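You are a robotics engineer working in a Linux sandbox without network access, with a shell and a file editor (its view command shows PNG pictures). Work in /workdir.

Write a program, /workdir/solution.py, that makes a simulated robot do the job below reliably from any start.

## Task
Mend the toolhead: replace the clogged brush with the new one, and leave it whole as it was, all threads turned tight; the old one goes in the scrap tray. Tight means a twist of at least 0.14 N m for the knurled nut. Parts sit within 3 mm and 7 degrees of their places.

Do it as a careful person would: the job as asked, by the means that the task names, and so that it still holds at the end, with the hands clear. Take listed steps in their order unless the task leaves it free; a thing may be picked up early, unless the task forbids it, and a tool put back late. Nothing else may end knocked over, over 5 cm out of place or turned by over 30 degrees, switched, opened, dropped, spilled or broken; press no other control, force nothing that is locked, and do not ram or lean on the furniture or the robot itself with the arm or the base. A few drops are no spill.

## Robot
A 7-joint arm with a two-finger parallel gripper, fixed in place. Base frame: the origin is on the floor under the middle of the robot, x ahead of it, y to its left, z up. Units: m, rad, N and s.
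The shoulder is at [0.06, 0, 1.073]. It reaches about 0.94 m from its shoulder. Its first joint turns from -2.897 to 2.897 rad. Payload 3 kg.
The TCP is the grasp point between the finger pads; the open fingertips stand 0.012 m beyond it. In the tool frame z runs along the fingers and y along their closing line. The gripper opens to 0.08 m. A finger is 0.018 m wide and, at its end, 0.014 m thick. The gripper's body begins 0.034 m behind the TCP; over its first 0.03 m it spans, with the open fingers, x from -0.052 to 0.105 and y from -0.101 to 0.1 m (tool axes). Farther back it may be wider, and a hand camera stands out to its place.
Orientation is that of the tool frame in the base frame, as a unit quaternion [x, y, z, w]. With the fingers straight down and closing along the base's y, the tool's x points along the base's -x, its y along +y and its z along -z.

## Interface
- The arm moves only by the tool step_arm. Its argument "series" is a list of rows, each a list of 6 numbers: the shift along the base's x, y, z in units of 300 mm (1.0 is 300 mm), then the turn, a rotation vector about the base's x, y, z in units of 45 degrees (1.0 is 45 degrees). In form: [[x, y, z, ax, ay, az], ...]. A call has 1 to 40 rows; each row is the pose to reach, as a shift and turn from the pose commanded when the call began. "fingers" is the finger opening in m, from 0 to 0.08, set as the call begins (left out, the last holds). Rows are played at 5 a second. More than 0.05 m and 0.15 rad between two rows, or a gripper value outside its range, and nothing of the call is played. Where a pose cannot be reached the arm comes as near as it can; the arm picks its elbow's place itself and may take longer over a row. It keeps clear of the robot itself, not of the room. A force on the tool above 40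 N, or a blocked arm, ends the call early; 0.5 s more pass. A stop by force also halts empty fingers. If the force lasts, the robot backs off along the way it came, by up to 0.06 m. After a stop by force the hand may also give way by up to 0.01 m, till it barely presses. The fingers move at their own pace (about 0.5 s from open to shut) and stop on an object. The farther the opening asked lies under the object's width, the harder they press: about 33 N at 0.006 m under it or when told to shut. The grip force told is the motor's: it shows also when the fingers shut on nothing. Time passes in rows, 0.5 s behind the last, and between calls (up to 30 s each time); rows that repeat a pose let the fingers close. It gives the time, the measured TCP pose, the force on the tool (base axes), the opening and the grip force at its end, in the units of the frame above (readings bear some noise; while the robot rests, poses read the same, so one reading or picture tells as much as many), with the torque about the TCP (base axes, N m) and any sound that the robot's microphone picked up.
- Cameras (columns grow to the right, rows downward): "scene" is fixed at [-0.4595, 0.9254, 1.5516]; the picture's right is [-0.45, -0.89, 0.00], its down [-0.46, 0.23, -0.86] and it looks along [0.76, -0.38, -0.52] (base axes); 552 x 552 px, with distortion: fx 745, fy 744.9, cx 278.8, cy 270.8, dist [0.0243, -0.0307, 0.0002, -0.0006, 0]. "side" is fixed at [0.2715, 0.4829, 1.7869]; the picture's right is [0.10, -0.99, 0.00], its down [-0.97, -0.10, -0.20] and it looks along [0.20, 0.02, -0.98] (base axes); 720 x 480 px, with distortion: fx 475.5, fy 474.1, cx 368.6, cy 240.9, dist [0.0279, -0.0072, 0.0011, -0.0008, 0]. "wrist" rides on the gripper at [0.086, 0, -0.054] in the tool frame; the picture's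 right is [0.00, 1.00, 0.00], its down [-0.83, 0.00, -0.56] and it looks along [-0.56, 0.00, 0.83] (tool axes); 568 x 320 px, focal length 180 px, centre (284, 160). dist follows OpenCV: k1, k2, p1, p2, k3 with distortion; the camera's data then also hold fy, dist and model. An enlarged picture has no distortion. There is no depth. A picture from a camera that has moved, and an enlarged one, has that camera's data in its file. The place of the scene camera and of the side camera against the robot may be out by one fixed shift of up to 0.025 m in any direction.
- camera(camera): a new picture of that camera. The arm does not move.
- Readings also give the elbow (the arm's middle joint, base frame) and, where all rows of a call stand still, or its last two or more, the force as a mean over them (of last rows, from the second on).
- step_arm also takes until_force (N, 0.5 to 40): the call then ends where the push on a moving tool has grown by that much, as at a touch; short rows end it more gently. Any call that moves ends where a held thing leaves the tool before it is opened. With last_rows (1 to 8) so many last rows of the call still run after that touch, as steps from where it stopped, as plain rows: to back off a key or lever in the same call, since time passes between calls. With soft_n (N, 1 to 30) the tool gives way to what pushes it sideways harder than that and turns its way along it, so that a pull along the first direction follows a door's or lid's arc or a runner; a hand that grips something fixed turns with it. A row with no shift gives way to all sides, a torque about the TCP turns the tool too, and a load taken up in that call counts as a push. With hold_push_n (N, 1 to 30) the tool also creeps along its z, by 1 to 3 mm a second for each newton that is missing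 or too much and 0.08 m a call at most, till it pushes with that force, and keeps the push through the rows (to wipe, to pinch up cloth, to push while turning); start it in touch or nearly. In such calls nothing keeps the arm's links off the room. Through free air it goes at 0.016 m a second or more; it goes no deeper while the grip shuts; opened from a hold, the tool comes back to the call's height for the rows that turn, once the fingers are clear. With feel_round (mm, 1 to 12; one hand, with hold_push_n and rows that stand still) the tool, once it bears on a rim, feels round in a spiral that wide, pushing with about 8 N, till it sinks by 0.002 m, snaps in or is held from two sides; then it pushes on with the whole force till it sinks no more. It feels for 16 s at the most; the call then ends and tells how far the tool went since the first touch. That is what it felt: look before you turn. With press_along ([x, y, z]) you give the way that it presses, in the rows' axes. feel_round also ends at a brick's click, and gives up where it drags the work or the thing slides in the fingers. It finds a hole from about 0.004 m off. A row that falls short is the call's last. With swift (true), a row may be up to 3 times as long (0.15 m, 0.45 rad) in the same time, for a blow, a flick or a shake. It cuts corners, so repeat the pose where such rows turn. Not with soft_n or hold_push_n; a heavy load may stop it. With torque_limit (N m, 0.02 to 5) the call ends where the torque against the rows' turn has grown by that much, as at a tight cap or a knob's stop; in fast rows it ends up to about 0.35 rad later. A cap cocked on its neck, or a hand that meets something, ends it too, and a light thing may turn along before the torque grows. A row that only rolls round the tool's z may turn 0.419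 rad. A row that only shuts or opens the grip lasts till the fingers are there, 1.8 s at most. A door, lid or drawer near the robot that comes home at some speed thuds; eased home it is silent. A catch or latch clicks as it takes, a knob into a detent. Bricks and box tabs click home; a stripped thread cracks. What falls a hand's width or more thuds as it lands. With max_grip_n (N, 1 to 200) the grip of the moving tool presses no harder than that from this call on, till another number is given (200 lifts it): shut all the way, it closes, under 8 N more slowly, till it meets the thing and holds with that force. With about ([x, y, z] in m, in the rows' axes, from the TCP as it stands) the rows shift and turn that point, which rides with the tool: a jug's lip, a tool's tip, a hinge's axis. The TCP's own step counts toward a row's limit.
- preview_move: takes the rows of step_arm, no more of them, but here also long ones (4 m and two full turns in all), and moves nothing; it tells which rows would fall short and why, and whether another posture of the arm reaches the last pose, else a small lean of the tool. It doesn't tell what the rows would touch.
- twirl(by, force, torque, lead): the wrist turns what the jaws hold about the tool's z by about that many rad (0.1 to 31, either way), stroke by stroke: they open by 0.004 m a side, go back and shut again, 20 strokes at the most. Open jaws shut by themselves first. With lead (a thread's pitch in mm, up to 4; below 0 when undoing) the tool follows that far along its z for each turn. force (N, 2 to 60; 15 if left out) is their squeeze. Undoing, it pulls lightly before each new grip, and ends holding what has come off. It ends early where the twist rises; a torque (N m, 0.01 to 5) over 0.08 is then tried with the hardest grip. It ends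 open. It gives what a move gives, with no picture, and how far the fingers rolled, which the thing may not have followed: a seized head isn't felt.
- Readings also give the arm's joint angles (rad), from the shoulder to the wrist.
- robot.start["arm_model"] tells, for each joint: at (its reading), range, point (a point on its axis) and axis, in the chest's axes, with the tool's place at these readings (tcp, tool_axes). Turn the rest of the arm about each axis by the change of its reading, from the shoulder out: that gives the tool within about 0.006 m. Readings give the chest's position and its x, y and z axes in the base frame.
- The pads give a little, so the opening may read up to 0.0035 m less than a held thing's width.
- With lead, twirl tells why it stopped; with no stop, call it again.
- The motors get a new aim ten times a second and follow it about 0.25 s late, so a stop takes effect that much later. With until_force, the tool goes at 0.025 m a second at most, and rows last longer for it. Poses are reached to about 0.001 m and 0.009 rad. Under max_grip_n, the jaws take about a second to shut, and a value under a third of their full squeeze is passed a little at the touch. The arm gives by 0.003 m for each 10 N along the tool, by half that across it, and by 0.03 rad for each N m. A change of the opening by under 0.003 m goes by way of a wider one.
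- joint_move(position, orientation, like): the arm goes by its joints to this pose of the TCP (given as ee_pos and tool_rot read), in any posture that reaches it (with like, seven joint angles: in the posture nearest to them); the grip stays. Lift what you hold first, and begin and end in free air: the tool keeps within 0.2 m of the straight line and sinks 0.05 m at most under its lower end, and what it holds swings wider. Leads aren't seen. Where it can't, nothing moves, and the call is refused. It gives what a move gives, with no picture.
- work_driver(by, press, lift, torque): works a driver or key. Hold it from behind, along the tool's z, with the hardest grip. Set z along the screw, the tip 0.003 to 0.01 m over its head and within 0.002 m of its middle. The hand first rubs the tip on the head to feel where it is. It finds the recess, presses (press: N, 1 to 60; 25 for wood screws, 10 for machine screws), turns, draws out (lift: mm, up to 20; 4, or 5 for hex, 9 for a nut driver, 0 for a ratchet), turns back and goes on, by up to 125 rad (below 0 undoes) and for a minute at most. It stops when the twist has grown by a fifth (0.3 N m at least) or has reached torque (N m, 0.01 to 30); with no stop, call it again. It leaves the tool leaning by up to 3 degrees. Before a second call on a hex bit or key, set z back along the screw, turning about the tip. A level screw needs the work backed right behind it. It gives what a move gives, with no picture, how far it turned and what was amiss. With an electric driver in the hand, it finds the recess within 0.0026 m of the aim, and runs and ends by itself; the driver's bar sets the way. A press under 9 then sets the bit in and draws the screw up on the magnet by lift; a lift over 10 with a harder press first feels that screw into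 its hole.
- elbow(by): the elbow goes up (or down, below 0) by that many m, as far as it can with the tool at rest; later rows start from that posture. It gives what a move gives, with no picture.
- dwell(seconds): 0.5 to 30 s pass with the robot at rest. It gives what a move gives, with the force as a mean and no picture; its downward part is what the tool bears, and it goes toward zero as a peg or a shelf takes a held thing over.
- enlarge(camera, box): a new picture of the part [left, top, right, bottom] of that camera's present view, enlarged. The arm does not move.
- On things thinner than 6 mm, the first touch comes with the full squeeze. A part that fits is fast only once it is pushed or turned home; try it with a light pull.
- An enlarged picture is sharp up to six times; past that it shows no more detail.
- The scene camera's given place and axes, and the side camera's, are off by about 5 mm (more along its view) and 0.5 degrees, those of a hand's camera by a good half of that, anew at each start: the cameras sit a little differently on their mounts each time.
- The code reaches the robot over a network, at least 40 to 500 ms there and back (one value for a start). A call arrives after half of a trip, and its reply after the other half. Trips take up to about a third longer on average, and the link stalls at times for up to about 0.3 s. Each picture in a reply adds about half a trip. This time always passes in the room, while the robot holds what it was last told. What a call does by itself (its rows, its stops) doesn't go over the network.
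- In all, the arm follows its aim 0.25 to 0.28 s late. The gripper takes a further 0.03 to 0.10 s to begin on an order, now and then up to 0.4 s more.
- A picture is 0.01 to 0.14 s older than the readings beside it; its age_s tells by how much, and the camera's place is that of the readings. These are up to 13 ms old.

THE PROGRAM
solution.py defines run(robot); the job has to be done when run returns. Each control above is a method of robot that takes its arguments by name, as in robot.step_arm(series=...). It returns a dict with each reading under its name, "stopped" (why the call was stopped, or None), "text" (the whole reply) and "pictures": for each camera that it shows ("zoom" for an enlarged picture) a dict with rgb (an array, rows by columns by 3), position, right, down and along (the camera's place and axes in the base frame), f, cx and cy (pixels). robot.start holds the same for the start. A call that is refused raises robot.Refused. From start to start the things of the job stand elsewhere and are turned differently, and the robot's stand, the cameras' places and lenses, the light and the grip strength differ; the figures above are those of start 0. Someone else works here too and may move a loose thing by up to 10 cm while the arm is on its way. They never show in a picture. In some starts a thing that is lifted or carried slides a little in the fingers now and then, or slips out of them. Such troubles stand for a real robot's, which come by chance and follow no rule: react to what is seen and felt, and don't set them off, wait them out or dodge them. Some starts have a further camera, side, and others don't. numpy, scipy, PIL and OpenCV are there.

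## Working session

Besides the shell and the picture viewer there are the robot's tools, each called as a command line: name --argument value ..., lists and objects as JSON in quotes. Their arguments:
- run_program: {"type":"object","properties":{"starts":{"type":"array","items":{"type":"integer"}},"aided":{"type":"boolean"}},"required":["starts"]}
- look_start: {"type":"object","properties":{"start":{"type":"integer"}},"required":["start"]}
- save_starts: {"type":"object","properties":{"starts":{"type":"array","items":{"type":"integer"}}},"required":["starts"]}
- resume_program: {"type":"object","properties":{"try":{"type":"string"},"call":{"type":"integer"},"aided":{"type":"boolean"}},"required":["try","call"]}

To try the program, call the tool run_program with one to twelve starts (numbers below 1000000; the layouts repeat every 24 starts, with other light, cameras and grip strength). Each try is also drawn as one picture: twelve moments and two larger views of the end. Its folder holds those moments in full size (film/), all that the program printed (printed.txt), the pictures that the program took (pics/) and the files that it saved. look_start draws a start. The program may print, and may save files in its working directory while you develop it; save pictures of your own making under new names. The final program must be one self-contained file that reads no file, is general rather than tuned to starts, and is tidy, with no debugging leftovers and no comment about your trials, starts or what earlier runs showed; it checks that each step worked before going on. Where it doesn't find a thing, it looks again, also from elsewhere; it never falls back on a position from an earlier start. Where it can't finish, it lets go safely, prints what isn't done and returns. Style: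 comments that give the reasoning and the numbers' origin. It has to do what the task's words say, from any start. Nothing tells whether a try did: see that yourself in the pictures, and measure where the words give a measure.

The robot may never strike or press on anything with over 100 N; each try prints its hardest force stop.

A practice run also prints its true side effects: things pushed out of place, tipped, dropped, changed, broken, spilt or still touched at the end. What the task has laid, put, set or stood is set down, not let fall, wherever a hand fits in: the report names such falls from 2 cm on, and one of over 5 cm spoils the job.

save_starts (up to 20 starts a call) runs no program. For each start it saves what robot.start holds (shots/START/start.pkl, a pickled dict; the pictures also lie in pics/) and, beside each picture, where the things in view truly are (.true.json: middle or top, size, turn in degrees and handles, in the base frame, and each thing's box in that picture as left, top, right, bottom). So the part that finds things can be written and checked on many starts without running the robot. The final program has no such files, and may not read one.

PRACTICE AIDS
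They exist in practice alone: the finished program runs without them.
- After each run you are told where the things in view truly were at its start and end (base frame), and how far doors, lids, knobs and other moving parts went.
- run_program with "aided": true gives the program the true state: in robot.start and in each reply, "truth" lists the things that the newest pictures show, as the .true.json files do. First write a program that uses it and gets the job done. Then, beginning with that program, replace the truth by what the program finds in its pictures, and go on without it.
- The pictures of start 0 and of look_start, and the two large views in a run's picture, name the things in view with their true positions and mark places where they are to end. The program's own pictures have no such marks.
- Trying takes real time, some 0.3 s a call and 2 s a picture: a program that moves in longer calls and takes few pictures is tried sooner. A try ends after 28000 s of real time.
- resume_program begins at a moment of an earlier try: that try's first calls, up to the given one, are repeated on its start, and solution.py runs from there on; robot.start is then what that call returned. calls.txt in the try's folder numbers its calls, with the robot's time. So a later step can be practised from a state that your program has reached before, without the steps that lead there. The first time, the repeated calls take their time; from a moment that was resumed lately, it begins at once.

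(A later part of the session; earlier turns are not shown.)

```bash
cd /workdir && cat src/scene.py
```

```text
# ---------------------------------------------------------------------------------------------
# What stands where, and how the hand gets about among it
# ---------------------------------------------------------------------------------------------

def cheapest(plans):
    """Of these plans, each (cost, stance), the one of least cost. Its stance is None if none can be done."""
    return min([(np.inf, None), *plans], key=lambda plan: plan[0])


def first_easy(plans):
    """The stance of the first plan that is easy, at a cost under 2, or else of the cheapest."""
    tried = []
    for plan in plans:
        tried.append(plan)
        if plan[0] < 2:
            break
    return cheapest(tried)[1]


class Scene:
    def __init__(self, robot):
        self.arm = Arm(robot)
        self.table = None
        self.places = {}        # the pose of each thing that is not in the fingers
        self.lost = []          # the things whose pose is in doubt
        self.load = {}          # the parts in the fingers, each with its height along the first one
        self.held = None        # the first one's pose in the tool frame
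        self.goal = None        # the stance that the present step works from
        self.shunned = []       # the stances from which a step has failed

    @property
    def name(self):
        return next(iter(self.load), None)

    @staticmethod
    def shape_of(parts):
        return [piece for name, height in parts.items() for piece in raised(SHAPES[name], height / MM)]

    def bodies(self, without=()):
        return [(SHAPES[name], pose) for name, pose in self.places.items() if name not in (*without, *self.lost)]

    def in_hand(self, tool=None):
        return [(self.shape_of(self.load), (tool or self.arm.pose) * self.held)] if self.load else []

    def seat(self, name):
        return Pose(self.places["dock"].p + SEAT[name] * UP)

    def brush_tip(self):
        """The height of a brush's tip in the toolhead."""
        return self.seat("new brush").p[2] + BRUSH_LENGTH

    def on_head(self, name):
        pose = self.places.get(name)
        return pose is not None and pose.axis[2] > 0.9 and np.hypot(*(pose.p - self.places["dock"].p)[:2]) < 0.012

    def over(self, name, points):
        """Which points lie over the floor of the tray, the top of the block or the plate of the dock."""
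        piece = SHAPES[name][0]
        return (np.abs(self.places[name].into(points)[..., :2]) < [piece.a, piece.b]).all(-1)

    def floor(self, points):
        """The points, set down on whatever lies under them."""
        z = np.full(len(points), self.table.z)
        for name, height in FLOORS.items():
            z[self.over(name, points)] += height
        return np.c_[points[:, :2], z]

    def threaded(self, brush):
        """The rings that are on a brush, from its collar up."""
        if brush not in self.places:
            return []
        middles = {ring: self.places[brush].into(middle_of(RING, self.places[ring]))
                   for ring in RINGS if ring in self.places and ring not in self.lost}
        on = [ring for ring, p in middles.items() if np.hypot(*p[:2]) < 6 * MM and 0.05 < p[2] < BRUSH_LENGTH]
        return sorted(on, key=lambda ring: middles[ring][2])

    def riders(self, name):
        """The part and those that ride on it, each with its height along it once it is upright."""
        parts = {name: 0.0}
        if name in BRUSHES:
            parts.update(zip(self.threaded(name), RING_SEATS))
        elif name == "buffer" and "sleeve" not in self.lost:
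            if np.linalg.norm(self.places["sleeve"].p - self.places[name].out(12 * MM * UP)) < 5 * MM:
                parts["sleeve"] = 12 * MM
        return parts

    def together(self, name):
        """The things that stand on or in one another with this one, itself included."""
        here = self.places[name]
        if is_level(here):
            return [name, *self.threaded(name)]
        return [n for n, pose in self.places.items() if np.hypot(*(pose.p - here.p)[:2]) < BLOCK_HOLE + 4 * MM]

    def relocate(self, name, pose):
        """Notes a thing's new pose. What is in the block or the tray goes with it."""
        old = self.places[name]
        if name in ("block", "tray"):
            pose = standing(*pose.p, old.yaw + wrap(2 * (pose.yaw - old.yaw)) / 2)
            for part, place in self.places.items():
                if part not in OBLONG and self.over(name, middle_of(SHAPES[part], place)):
                    self.places[part] = pose * old.inverse() * place
        self.places[name] = pose
        if name in self.lost:
            self.lost.remove(name)

    def lose(self, *names):
        self.lost += [name for name in names if name not in self.lost]

    # ----- choosing stances -----

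    def swept(self, s):
        """Points on the hand and on its load."""
        return np.vstack([self.arm.hull(s), *(p for body in self.in_hand(tool_at(s)) for p in rims(*body))])

    def board_gaps(self, points):
        """The gap to the tall things (the leaflet, 0.27 m high): if they were upright, and as it leans back."""
        height = points[:, 2] - self.table.z
        gap = self.table.at(self.table.to_tall, points) + 2 * np.maximum(height - 0.27, 0)
        return gap.min(), (gap + 0.4 * height).min()

    def yaws(self, point):
        return self.arm.bearing(point) + self.arm.YAWS

    def obstacles(self, ignore):
        """Points on the things. The hand comes from above, so each counts as a column down to the table."""
        tops = np.vstack([points for body in self.bodies(ignore) for points in rims(*body)])
        tops = np.unique(np.round(tops / (2 * MM)), axis=0) * 2 * MM
        points = np.vstack([tops - depth * UP for depth in np.arange(0, 0.17, 0.012)])
        return points[points[:, 2] > self.table.z]

    def best(self, stances, ignore, opening=0.07):
        """Of these stances the one with most room and reach, as (cost, stance)."""
        arm, things, plans = self.arm, self.obstacles(ignore), []
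        for s in stances:
            high = at_height(s, self.table.z + 0.27)
            slack = min(arm.ease(s), arm.ease(high), arm.ease(self.vantage(high)))
            if slack < 0:
                continue
            points = arm.hull(s)
            upright, leaning = self.board_gaps(points)
            gap = min(piece.gaps(near).min(initial=1) for shape, pose in arm.bodies(s, opening)
                      for near in [pose.into(things[np.linalg.norm(things - pose.p, axis=1) < 0.3])] for piece in shape)
            height = points[:, 2].min() - self.table.z
            # 3 cm of room and of reach are plenty, and 1 cm over the table; then the shortest turn wins.
            lack = np.maximum([0.03 - min(gap, leaning), 0.3 * (0.04 - upright), 0.6 * (0.03 - slack), 0.01 - height], 0)
            failures = sum((np.abs(s - other) < [0.03, 0.03, 0.03, 0.6, 0.2]).all() for other in self.shunned)
            touches = gap < 2 * MM or height < 0
            cost = lack @ lack / 0.01 ** 2 + 0.05 * abs(s[3] - arm.stance[3]) + 3 * failures + 20 * touches
            plans.append((cost, s))
        return cheapest(plans)

    def parking(self):
        """Bare spots for the held part where the hand (0.12 m round) has room: the best first, 6 cm or more apart."""
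        table, arm = self.table, self.arm
        spots = table.spots((table.to_clutter > 0.04) & (table.to_edge > 0.05))
        radius = np.linalg.norm((spots - arm.shoulder)[:, :2], axis=1)

        def nearer_than(room, point):
            return np.maximum(room - np.linalg.norm((spots - point)[:, :2], axis=1), 0)

        tall = self.name == "cap"
        cost = np.linalg.norm(spots - self.places["dock"].p, axis=1)
        for other, pose in self.places.items():
            cost += 8 * nearer_than(0.19 if other in ("tray", "cap") else 0.21 if tall else 0.14, pose.p)
            if tall and other in OBLONG:
                # A hand that leans toward the robot has its wrist low, 0.2 m that way.
                cost += 4 * nearer_than(0.14, pose.p - 0.2 * heading(arm.bearing(pose.p)))
        # Round parts roll if they topple, so they are kept away from the table's edge and from the end of reach.
        for room in (table.at(table.to_edge, spots), 0.92 - radius):
            cost += 40 * np.maximum(0.22 - room, 0) ** 2
        cost += 8 * np.maximum(0.15 - table.at(table.to_tall, spots), 0)
        rest, chosen = spots[[k for k in cost.argsort() if 0.42 < radius[k] < 0.81]], []
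        while len(rest) and len(chosen) < 30:
            chosen.append(rest[0])
            rest = rest[np.linalg.norm(rest - rest[0], axis=1) > 0.06]
        return chosen

    def aloft(self, s):
        """The stance, raised till the hand and its load pass 2 cm over a whole toolhead."""
        return at_height(s, s[2] + self.seat("cap").p[2] + top_of(CAP) + 0.02 - self.swept(s)[:, 2].min())

    @staticmethod
    def vantage(s):
        """A leaning hand has its fingers in the camera's way, so it looks from a little behind."""
        return np.r_[s[:3] + 0.085 * np.sin(max(s[4], 0)) * heading(s[3]), s[3:]]

    def lookout(self, point, side):
        """A stance from which the camera sees the point at a slant, looking that many rad off the arm's bearing."""
        bearing = self.arm.bearing(point)
        s = self.aloft(stance(point - 0.07 * heading(bearing + side), bearing + side, 0))
        # Nearer than 0.38 m to the shoulder the arm folds onto itself.
        s[:3] += max(0.38 - np.linalg.norm((s[:3] - self.arm.shoulder)[:2]), 0) * heading(bearing)
        for _ in range(40):
            if self.arm.slack(s) > 0.01 and self.board_gaps(self.swept(s))[1] > 0.03:
                break
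            s[:3] -= 0.01 * heading(bearing)
        return s

    def travel(self, goal):
        """Rises, goes over everything and ends aloft over goal; nearer to the robot where need be."""
        arm = self.arm
        z = max(self.aloft(arm.stance + k * (goal - arm.stance))[2] for k in (0, 0.5, 1))
        start, end = at_height(arm.stance, max(z, arm.pose.p[2])), at_height(goal, z)
        least = min(arm.ease(start), arm.ease(end), 0.01) - MM

        def drawn_in(s, radius):
            out = (s[:3] - arm.shoulder)[:2]
            return np.r_[arm.shoulder[:2] + out * min(1, radius / np.linalg.norm(out)), s[2:]]

        def margin(route):
            steps = [a + k * (b - a) for a, b in zip(route, route[1:]) for k in np.linspace(0, 1, 13)]
            return min(min(arm.ease(s) - least, self.board_gaps(self.swept(s))[1] - 0.025, 0) for s in steps)

        # The outermost route that is free wins, since that keeps the load over the table.
        routes = [[start, drawn_in(start, r), drawn_in(end, r), end] for r in (1.0, *np.arange(0.78, 0.53, -0.04))]
        for s in max(routes, key=margin):
            if np.abs(s - arm.stance).max() > 4 * MM:
                arm.move(s)
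        if z - self.aloft(goal)[2] > 0.02:
            arm.move(self.aloft(goal))

    def approach(self, planner):
        """Goes to look at the stance that planner gives, and plans anew while things turn out to have moved."""
        for _ in range(5):
            self.goal = planner()
            if self.goal is None:
                raise Trouble("the place is out of reach")
            self.travel(self.vantage(self.goal))
            if not self.glance(self.arm.view()):
                return self.goal
        raise Trouble("the things keep moving")

    # ----- finding and measuring things -----

    def survey(self, camera):
        """Maps the table from above and finds the dock, the tray and the block."""
        arm = self.arm
        # The fixed camera points at the work, which gives the first bearing to look in.
        eye, along = np.array(camera["position"]), np.array(camera["along"])
        ahead = arm.bearing(eye + along * (arm.shoulder[2] - 0.3 - eye[2]) / along[2])
        height = arm.shoulder[2] + 0.05
        arm.move(at_height(arm.stance, max(height, arm.pose.p[2])))
        views = []
        for bearings in ((-0.36, 0, 0.36), (0.7, 0.18, -0.18, -0.7), (-1.1, -1.5, 1.1, 1.5)):
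            for bearing in ahead + np.array(bearings):
                point = [*(arm.shoulder + 0.55 * heading(bearing))[:2], height]
                arm.move(stance(point, (ahead + bearing) / 2, 0.3), pace=0.04)
                views.append(arm.view())
            table = self.table = Table(views, arm.shoulder)
            # The things show as islands in the bare table.
            islands = table.top & (table.to_clutter < 0.012) & ndimage.binary_dilation(table.bare, iterations=16)
            self.places = {}
            for name in OBLONG:
                for pose in search(views, name, resting(name, False), table.spots(islands), table.CELL)[:1]:
                    self.places[name] = fit_resting(views, SHAPES[name], pose, 8 * MM)[0]
            if len(self.places) == len(OBLONG):
                return
        raise Trouble("not found on the table: " + ", ".join(n for n in OBLONG if n not in self.places))

    def measure_toolhead(self):
        """Looks at the dock from all round, which gives its place, the table's height and the camera's error."""
        arm, table, dock = self.arm, self.table, self.places["dock"]
        bearing = arm.bearing(dock.p)
        views = []
        # Yaw, tilt and height over the table. Two heights and a strong lean pin down the camera's depth.
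        for yaw, tilt, height in ((0.0, 0.0, 0.33), (-0.9, 0.0, 0.22), (0.7, 0.0, 0.22), (2.2, 0.0, 0.22),
                                  (2.6, 0.8, 0.25), (3.1, 0.3, 0.38)):
            s = self.vantage(stance(dock.p + height * UP, bearing + yaw, tilt))
            while arm.slack(s) < 0.005:
                s[:3] -= 0.01 * heading(bearing)
            arm.move(s, pace=0.04)
            views.append(arm.view(np.vstack(rims(DOCK, dock)) * 1.25 - 0.25 * dock.p))
        table.views.append(arm.view())
        dock, error, fit = calibrate(views, dock)
        if fit < 0.6:
            raise Trouble("the dock could not be measured")
        self.places["dock"], table.z, arm.error = dock, dock.p[2], error
        for view in table.views:
            view.camera = view.given.varied(error)
        for name in ("tray", "block"):
            rough = standing(*self.places[name].p[:2], table.z, self.places[name].yaw)
            self.places[name] = fit_resting(table.views, SHAPES[name], rough, 20 * MM)[0]
        for name in ("cap", "nut", *RINGS, "old brush"):
            self.places[name] = self.seat(name)
        self.places["new brush"] = max(self.holes(), key=lambda hole: sum(
            scan(view, NEW_BRUSH[1:], [hole], grid(3 * MM, MM), MM).max() for view in table.views))
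        table.update(self.bodies())

    def holes(self):
        """The poses of a brush that stands in either hole of the block."""
        return [Pose(self.places["block"].out([side * BLOCK_HOLE, 0, BLOCK_SEAT])) for side in (1, -1)]

    def glance(self, view):
        """Checks the loose things that stand in view, since someone may have moved them. Tells whether one has."""
        moved = False
        for name in ("block", "tray", "cap", "nut"):
            old = self.places.get(name)
            if old is None or old.axis[2] < 0.9 or old.p[2] > self.table.z + 3 * MM:
                continue
            shape, others = SHAPES[name], self.in_hand() + self.bodies([name])
            before = support([view], shape, old, others)
            if before > 0.85:
                continue
            spots = old.p + grid(0.13, 4 * MM)
            for pose in search([view], name, resting(name, False), spots[self.table.at(self.table.to_edge, spots) > 0])[:1]:
                pose, fit = fit_resting([view], shape, pose, 6 * MM, others)
                # A shift of up to 4 pixels may be the camera's own error.
                shifted = np.linalg.norm(pose.p - old.p) * view.scale(pose.p) > 4
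                if fit > max(before + 0.15, SURE) and (shifted or before < 0.3):
                    self.relocate(name, pose)
                    moved |= shifted
        return moved

    def close_view(self, shape, pose, margin):
        points = np.vstack(rims(shape, pose))
        return self.arm.view(np.vstack([points + d for d in margin * np.vstack([np.eye(3), -np.eye(3)])]))

    def accept(self, parts, views, pose, fit):
        """Notes the pose of a stack if it fits the pictures, in outline and where need be in colour."""
        poses = {name: pose * Pose(height * UP) for name, height in parts.items()}
        others = self.in_hand() + self.bodies(parts)
        if "cap" in parts:      # its edges are faint, so its colour has a say
            fit += 0.3 * paleness(views, pose, others)
        others.append((self.shape_of(parts), pose))
        # Brass is shiny, and as little as a third of it may show its own colour.
        good = fit > SURE and all(ring_colour(views, name, poses[name], others) > 0.22 for name in RINGS if name in parts)
        for name in poses if good else ():
            self.relocate(name, poses[name])
        return good

    def measure(self, name, within=6 * MM):
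        """Measures a thing with its riders in an enlarged picture, from where the hand is. Tells whether it is there."""
        pose = self.places[name]
        parts = {name: 0.0} if is_level(pose) else self.riders(name)
        shape, others = self.shape_of(parts), self.in_hand() + self.bodies(parts)
        views = [self.close_view(shape, pose, 1.5 * within)]
        return self.accept(parts, views, *fit_resting(views, shape, pose, within, others))

    def require(self, name, within=6 * MM):
        """Measures a thing that has to be there. One that turns out to be farther off is measured once more."""
        if not (self.measure(name, within) or self.measure(name, 3 * within) and self.measure(name, within)):
            self.lose(*self.riders(name))
            raise Trouble(f"the {name} is not where it should be")

    def two_views(self, name, guess):
        """Enlarged pictures of a place from two sides, which give a thing's height and lean as well."""
        views = []
        for side in (1.0, -1.0):
            self.travel(self.lookout(middle_of(SHAPES[name], guess), side))
            views.append(self.close_view(SHAPES[name], guess, 15 * MM))
        return views

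    def identify(self, name, guess, views):
        """Fits a loose part either way up, and a brush with or without the rings. Tells whether it is there."""
        options = [({name: 0.0}, guess)]
        if name in ("cap", "nut") and np.hypot(*(guess.p - self.places["dock"].p)[:2]) > 0.012:
            options.append(({name: 0.0}, flipped(SHAPES[name], guess)))
        elif name in BRUSHES and set(RINGS) <= set(self.lost):
            options.append(({name: 0.0, **dict(zip(RINGS, RING_SEATS))}, guess))
        fits = [(parts, *fit_resting(views, self.shape_of(parts), pose, 8 * MM, self.in_hand() + self.bodies(parts),
                                     loose=name not in OBLONG)) for parts, pose in options]
        # The clear cap looks nearly the same upside down, but is far likelier to stand as it was carried.
        fits.sort(key=lambda fit: -fit[2] - (0.1 if name == "cap" else 0.05) * fit[1].axis[2])
        return any(self.accept(parts, views, pose, fit) for parts, pose, fit in fits)

    def posts(self, name):
        """The poses of a part that sits on or in another thing, wholly or partly."""
        def along(start, length):
            return [start * Pose(height * UP) for height in np.arange(0, length, 2 * MM)]

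        if name in RINGS:
            return [pose for brush in BRUSHES if brush in self.places and brush not in self.lost
                    for pose in along(self.places[brush] * Pose(RING_SEATS[0] * UP), 0.056)]
        starts = [] if name in OBLONG else [self.seat(name)]
        if name in BRUSHES:
            # The other brush looks alike, so its place is left out.
            taken = [pose.p for other, pose in self.places.items() if other in BRUSHES and other != name]
            starts = [start for start in starts + self.holes() if all(np.linalg.norm(start.p - p) > 0.02 for p in taken)]
        return [pose for start in starts for pose in along(start, 0.012)]

    def on_posts(self, name, views):
        """The post that the part most likely is on by these pictures, if any."""
        posts = self.posts(name)
        scores = [np.mean([scan(view, SHAPES[name], [pose], grid(MM, MM), 2 * MM, self.bodies()).max() for view in views])
                  for pose in posts]
        found = [posts[np.argmax(scores)]] if max(scores, default=0) > 0.25 else []
        if name == "buffer" and "sleeve" not in self.lost:      # the sleeve hides it, if it is still on top
            found.append(self.places["sleeve"] * Pose(-12 * MM * UP))
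        return found

    def on_floor(self, name, views, around, radius, grain):
        """Where the thing may stand or lie by these pictures, within that radius of a point; the likeliest first."""
        table = self.table
        spots = around + grid(radius, grain)
        spots = spots[(table.at(table.to_edge, spots) > 0) & (table.at(table.to_tall, spots) > 0)]
        spots = np.c_[spots[:, :2], np.full(len(spots), table.z)] if name in OBLONG else self.floor(spots)
        return search(views, name, resting(name, True), spots, grain, self.bodies())

    def find(self, name):
        """Looks for a lost thing: from all sides round its last place, then to the left and to the right."""
        last, tried = self.places[name].p, []
        for aside in (0, 0.25, -0.25):
            point, views = last + aside * heading(self.arm.bearing(last) + np.pi / 2), []
            # A part that falls from the hand's height rolls up to 0.4 m.
            for sides, radius in (((1.0, -0.6), 0.2), ((2.2, 3.1), 0.42)):
                for side in sides:
                    self.travel(self.lookout(point, side))
                    views.append(self.arm.view())
                    self.glance(views[-1])
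                    if name not in self.lost:
                        return
                if any(self.identify(name, guess, self.two_views(name, guess)) for guess in self.on_posts(name, views)):
                    return
                guesses = [guess for guess in self.on_floor(name, views, point, radius, 5 * MM)
                           if all(np.linalg.norm(guess.p - other.p) > 0.01 for other in tried)]
                for guess in guesses[:3]:
                    # The close pictures tell better how it lies, and whether its colours are right.
                    close = self.two_views(name, guess)
                    for pose in self.on_floor(name, close, middle_of(SHAPES[name], guess), 12 * MM, 2 * MM)[:1]:
                        if self.identify(name, pose, close):
                            return
                    tried.append(guess)
        raise Hopeless(f"the {name} is nowhere to be seen")

    def measure_held(self):
        """Sees how the load lies in the fingers now, since it may have slid."""
        (shape, pose), = self.in_hand()
        view = self.close_view(shape, pose, 8 * MM)
        fits = [fit_held(view, shape, self.held)]
        # A long part can also slide toward its foot farther than one fit looks.
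        if fits[0][1] < SURE:
            fits += [fit_held(view, shape, self.held * Pose(-slide * UP)) for slide in (0.018, 0.036)]
        held, fit = max(fits, key=lambda found: found[1])
        # Little else can lie between the fingers, so less support will do.
        if fit > 0.75 * SURE:
            self.held = held
```

```bash
cd /workdir && sed -n 1,300p src/job.py
```

```text
# ---------------------------------------------------------------------------------------------
# Taking and putting
# ---------------------------------------------------------------------------------------------

@dataclass
class Grip:
    """How a part is gripped. The heights are the TCP's along the part, in mm, as it stands, lies or is upside down."""
    width: float
    standing: float
    lying: float
    upside_down: float = 0
    tilts: tuple = (0, 0.3, 0.55)       # for a standing part, the best first; they lean toward what is far away


GRIPS = {"cap": Grip(44 * MM, 78, 86, 25, (0, 0.3, 0.55, 0.8)),
         # Held by its top, so that the palm stays over the brush's tip when the nut is on its thread.
         "nut": Grip(32 * MM, 46, 32, 6),
         # An upright hand meets the brush's tip before it gets down to the rings; leaning 50 degrees it holds both.
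         "buffer": Grip(21 * MM, 12, 6, 0, (0.87,)),
         "sleeve": Grip(21 * MM, 12, 6, 0, (0.87,)),
         # Taken with the hand leaning back, it lies nearly level once the hand leans forward.
         "old brush": Grip(8 * MM, 90, 75, tilts=(-0.78, -0.65)),
         # By the shaft above the rings, which ride on its collar.
         "new brush": Grip(7 * MM, 99, 75)}


def opened(width):
    """The opening that leaves 12 mm on each side of a thing that wide."""
    return min(width + 24 * MM, 0.08)


def askew(pose, yaw):
    """How far a part that lies is turned from the way in which the hand looks, either end first."""
    return wrap(2 * (direction_of(pose) - yaw)) / 2 if is_level(pose) else 0.0


def span(name, skew):
    """A part's width between fingers that are that far askew to it; they cover 30 mm of its length at most."""
    width, length, skew = GRIPS[name].width, top_of(SHAPES[name]), abs(skew)
    return min(width * np.cos(skew) + length * np.sin(skew), width / np.cos(skew) + 30 * MM * np.tan(skew))


class Handling(Scene):
    def lean(self):
        """The hand's tilt at which the held part is upright."""
        return np.arctan2(self.held.axis[0], -self.held.axis[2])

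    def can_stand(self):
        """Whether the hand can lean far enough to stand its load upright, and holds it squarely."""
        return abs(self.lean()) < 1.05 and abs(self.held.axis[1]) < 0.2

    def grip_at(self, name, pose, yaw, tilt):
        """The stance that grips a part in that pose, the fingertips 1.5 mm or more over what it rests on."""
        grip, length, skew = GRIPS[name], top_of(SHAPES[name]) / MM, askew(pose, yaw)
        if is_level(pose):          # clear of the rings that it carries
            height = grip.lying + 12 * len(self.threaded(name))
            if name not in BRUSHES and heading(yaw) @ pose.axis < 0:      # near the end that the hand leans to
                height = length - height
            if abs(skew) < 0.22:
                yaw += skew
            elif length < 50:       # else the fingers would slide off a corner
                height = length / 2
        elif pose.axis[2] > 0:      # no deeper than leaves 3 mm between the palm and the part's top
            depth = (PALM - 3 * MM - grip.width / 2 * abs(np.sin(tilt))) / np.cos(tilt)
            height = max(grip.standing, length - depth / MM)
        else:
            height = grip.upside_down
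        point = pose.out(height * MM * UP)
        lowest = self.floor(point[None])[0, 2] + (1.5 + 12 * np.cos(tilt) + 9 * abs(np.sin(tilt))) * MM
        return stance([*point[:2], max(point[2], lowest)], yaw, tilt)

    def lying_grip(self, name, pose, tilt, turns, ignore=()):
        """The best grip on a part that lies, with the hand looking one of these turns away from its top."""
        top, limits = direction_of(pose), self.yaws(pose.p)
        yaws = np.add.outer(turns, top + 2 * np.pi * np.arange(-1, 2)).ravel()
        stances = [self.grip_at(name, pose, yaw, tilt) for yaw in yaws if limits[0] <= yaw <= limits[-1]]
        return self.best(stances, ignore, opened(span(name, askew(pose, top + turns[0]))))

    def raising_grip(self, name, pose, ignore=()):
        """Leaning 45 degrees toward the top of a part that lies, the hand can stand it up by leaning as far back."""
        return self.lying_grip(name, pose, 0.8, [0, np.pi] if name in RINGS else [0], ignore)

    def any_grips(self, name, pose, ignore):
        """Grips that only serve to lay a part somewhere else; askew ones get at what lies far off or by a wall."""
        for skew in (0, 0.45, 0.9, 1.4):
            for tilt in (0, 0.25, -0.25, 0.5, 0.8) if span(name, skew) < 0.066 else ():
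                cost, s = self.lying_grip(name, pose, tilt, [skew, -skew, np.pi + skew, np.pi - skew], ignore)
                yield cost + skew, s

    def plan_grip(self, name):
        """The best stance to take a part with, such that it can then be put where it belongs."""
        pose, ignore = self.places[name], self.together(name)
        tilts, opening = GRIPS[name].tilts, opened(GRIPS[name].width)
        if is_level(pose):
            cost, s = self.raising_grip(name, pose, ignore)
            return s if cost < 4 and name != "old brush" else first_easy(self.any_grips(name, pose, ignore))
        if pose.axis[2] < 0 and name not in RINGS:
            tilts = (-0.6,)       # to be laid on its side first
        elif name in RINGS and not any(name in self.threaded(brush) for brush in BRUSHES):
            tilts = (0.7, 0.3, 0)      # more would bring the hand's body down on the table
        options = []
        for tilt in tilts:
            cost, s = self.best([self.grip_at(name, pose, yaw, tilt) for yaw in self.yaws(pose.p)], ignore, opening)
            if not self.on_head(name):
                point = self.seat(name).out(GRIPS[name].standing * MM * UP)
                cost += self.best([stance(point, yaw, tilt) for yaw in self.yaws(point)], self.together("dock"))[0]
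            options.append((cost + 4 * abs(tilt - tilts[0]), s))
        return cheapest(options)[1]

    def descend(self, goal, opening):
        """Comes down to a stance with the fingers that far open."""
        arm = self.arm
        arm.fingers(opening)
        arm.settle(at_height(goal, arm.pose.p[2]))
        if arm.slide(goal, stride=0.02) and arm.pose.p[2] - goal[2] > 4 * MM:
            raise Trouble("the hand met something on its way down")
        arm.settle(at_height(goal, max(goal[2], arm.pose.p[2] - MM)))

    def shut(self, name):
        """Shuts the fingers on a part, and checks its width; the pads give by up to 3.5 mm."""
        arm, pose = self.arm, self.places[name]
        skew = askew(pose, arm.stance[3])
        arm.fingers(0.0)
        if -4 * MM < arm.opening - GRIPS[name].width < 1.5 * MM:
            # The pads have centred it between them and squared it to their closing line.
            self.held = arm.pose.inverse() * pose.turned(-skew, arm.pose.p)
            if name in RINGS and self.held.axis[2] > 0:      # a ring is the same either way up
                self.held = flipped(RING, self.held)
            self.held = Pose(self.held.p * [1, 0, 1], tool_at(stance([0, 0, 0], 0, self.lean())).R.T)
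        elif abs(skew) > 0.22 and arm.opening > 8 * MM:
            self.held = arm.pose.inverse() * pose
        else:
            self.lose(name)
            raise Trouble(f"the fingers missed the {name}")
        self.hold(self.riders(name))

    def hold(self, parts):
        """Notes that these parts are in the fingers."""
        self.arm.gripped, self.load = self.arm.opening, parts
        for part in parts:
            del self.places[part]

    def grip(self, name):
        """Goes to a part and shuts the fingers on it."""
        goal = self.approach(lambda: self.plan_grip(name))
        self.require(name)
        pose = self.places[name]
        goal = self.grip_at(name, pose, *goal[3:])
        self.descend(goal, opened(span(name, askew(pose, goal[3]))))
        self.shut(name)

    def comes_free(self, twist=0.0):
        """Raises the held part by 1 cm, turning it, and weighs it. If the toolhead came along, it is set back.

        A part weighs under 0.7 N, and the toolhead, which only stands in its dock, over 2 N.
        """
        arm = self.arm
        before = arm.stance
        arm.move(before + [0, 0, 6 * MM, twist, 0], pace=1.5 * MM)
        # The last way is straight up, so that rubbing in the dock adds to the weight instead of hiding it.
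        arm.move(at_height(arm.stance, before[2] + 10 * MM), pace=3 * MM)
        if arm.load() < 1.3:
            return True
        arm.slide(at_height(arm.stance, before[2]))
        return False

    def lift(self):
        """Draws the load straight up and aloft, gently, since it has to come off or out of its post."""
        arm = self.arm
        start = arm.stance
        if arm.slide(self.aloft(start), force=6, stride=0.025):
            name = self.name
            arm.slide(start)
            self.let_go(arm.pose * self.held)
            raise Trouble(f"the {name} is caught")

    def take(self, name):
        self.grip(name)
        self.lift()

    def note(self, pose):
        """Notes that the load is out of the fingers, in that pose."""
        for part, height in self.load.items():
            self.places[part] = pose * Pose(height * UP)
        self.load = {}

    def open(self, pose):
        self.arm.fingers(opened(max(GRIPS[self.name].width, self.arm.opening)))
        self.note(pose)

    def let_go(self, pose):
        self.open(pose)
        self.arm.move(self.aloft(self.arm.stance), pace=0.015)

    def leave(self, pose, within=6 * MM):
        """Lets go, and looks whether the parts are where they were put. If not, they will be searched for."""
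        arm, name, load = self.arm, self.name, self.load
        self.let_go(pose)
        if abs(arm.stance[4]) > 0.4:
            self.travel(self.lookout(middle_of(SHAPES[name], pose), 0.8))
        if self.measure(name, within):
            return
        # A light part can cling to a finger and come up with it. Then the fingers shut on it again.
        arm.fingers(0.0)
        if arm.opening > GRIPS[name].width / 2:
            self.hold(load)
            raise Trouble(f"the {name} clung to a finger")
        arm.fingers(opened(GRIPS[name].width))
        self.lose(*load)
        raise Trouble(f"the {name} is not where it was put")

    def upright(self, foot, yaw):
        """The stance that stands the held part upright with its foot there."""
        return stance(foot - tool_at(stance([0, 0, 0], yaw, self.lean())).R @ self.held.p, yaw, self.lean())

    def plan_upright(self, feet, ignore=()):
        """A stance that stands the held part on one of these points, the first if that is easy."""
        opening = opened(GRIPS[self.name].width)
        return first_easy(self.best([self.upright(foot, yaw) for yaw in self.yaws(foot)], ignore, opening)
                          for foot in feet)

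    def lower(self, foot, mouth, slack=4 * MM, tip=None):
        """Lowers the held part till it rests with its foot at that point, or no more than slack over it.

        It is lined up over the height mouth. tip is the height of a brush's tip that the palm must not meet.
        """
        arm, yaw = self.arm, self.arm.stance[3]

        def aim(offset=np.zeros(3)):
            self.measure_held()
            return self.upright(foot + offset, yaw)

        goal = aim()
        arm.settle(at_height(goal, arm.pose.p[2]))
        over = goal[2] + mouth - foot[2] + 0.012
        if arm.pose.p[2] > over + 0.02:
            arm.slide(at_height(goal, over), stride=0.06)
            goal = aim()
        # Where it catches on a rim, it is raised a little and tried 1.8 mm to each side.
        for side in range(5):
            arm.settle(at_height(goal, arm.pose.p[2]))
            bottom = max(goal[2] - 12 * MM, goal[2] + self.table.z + 2 * MM - arm.hull(goal)[:, 2].min())
            if tip and abs(goal[4]) < 0.75:
                bottom = max(bottom, tip + 2 * MM - PALM / np.cos(goal[4]))
            arm.slide(at_height(goal, bottom))
            rest = arm.pose.p[2] - goal[2]
            if rest < -10.5 * MM:
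                raise Trouble(f"the {self.name} finds nothing to rest on")
            # No rim stops the cap 12 to 40 mm short, so then it has slid that far in the fingers.
            if rest < max(slack, bottom - goal[2] + 2 * MM) or self.name == "cap" and 0.012 < rest < 0.04:
                return
            if self.name == "cap" and abs(foot[2] + rest - self.brush_tip()) < 5 * MM:
                self.held = flipped(CAP, self.held)
                raise Trouble("the cap stops on the brush's tip, so its closed end is down")
            arm.slide(at_height(arm.stance, arm.pose.p[2] + 4 * MM), force=6)
            goal = aim(1.8 * MM * heading(yaw + side * np.pi / 2))
        raise Trouble(f"the {self.name} does not go down")

    def park(self):
        """Stands the held part on the table."""
        goal = self.approach(lambda: self.plan_upright(self.parking()))
        foot = self.floor((tool_at(goal) * self.held).p[None])[0]
        self.lower(foot, foot[2], slack=8 * MM)
        self.leave(Pose(foot), 14 * MM)

    def lay(self, spots, drawback, into=()):
        """Lays the held part on its side at one of the floor points that spots gives.

        drawback gives the cost of its lying in a pose. into names the thing that it is laid in, if any.
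        """
        arm, name = self.arm, self.name
        self.measure_held()

        def laid(spot, yaw):
            # A brush is let down foot first, 10 degrees off level, which keeps the hand over the tray's rim.
            tilt = self.lean() - np.sign(self.lean()) * (1.4 if name in BRUSHES else np.pi / 2)
            part = tool_at(stance([0, 0, 0], yaw, tilt)) * self.held
            lowest = np.vstack(rims(self.shape_of(self.load), part))[:, 2].min()
            s = stance(spot - [*middle_of(SHAPES[name], part)[:2], lowest], yaw, tilt)
            s[2] += max(spot[2] + 2 * MM - arm.hull(s)[:, 2].min(), 0)
            return s, lying(name, direction_of(part)).moved(spot)

        def plan(spot):
            ways = [laid(spot, yaw) for yaw in self.yaws(spot)]
            return cheapest((self.best([s], into, opened(arm.opening))[0] + drawback(pose), s) for s, pose in ways)

        goal = self.approach(lambda: first_easy(map(plan, spots())))
        for thing in into:
            self.require(thing, 8 * MM)
        middle = middle_of(SHAPES[name], tool_at(goal) * self.held)
        spot = min(spots(), key=lambda point: np.linalg.norm(point - middle))
        self.measure_held()
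        goal, pose = laid(spot, goal[3])
        arm.settle(at_height(goal, arm.pose.p[2]))
        if not arm.slide(at_height(goal, goal[2] + 0.025), stride=0.06):
            arm.slide(at_height(goal, goal[2] - 3 * MM), force=2.5)
        if arm.pose.p[2] - goal[2] > 0.012:
            raise Trouble(f"the {name} does not get down")
```

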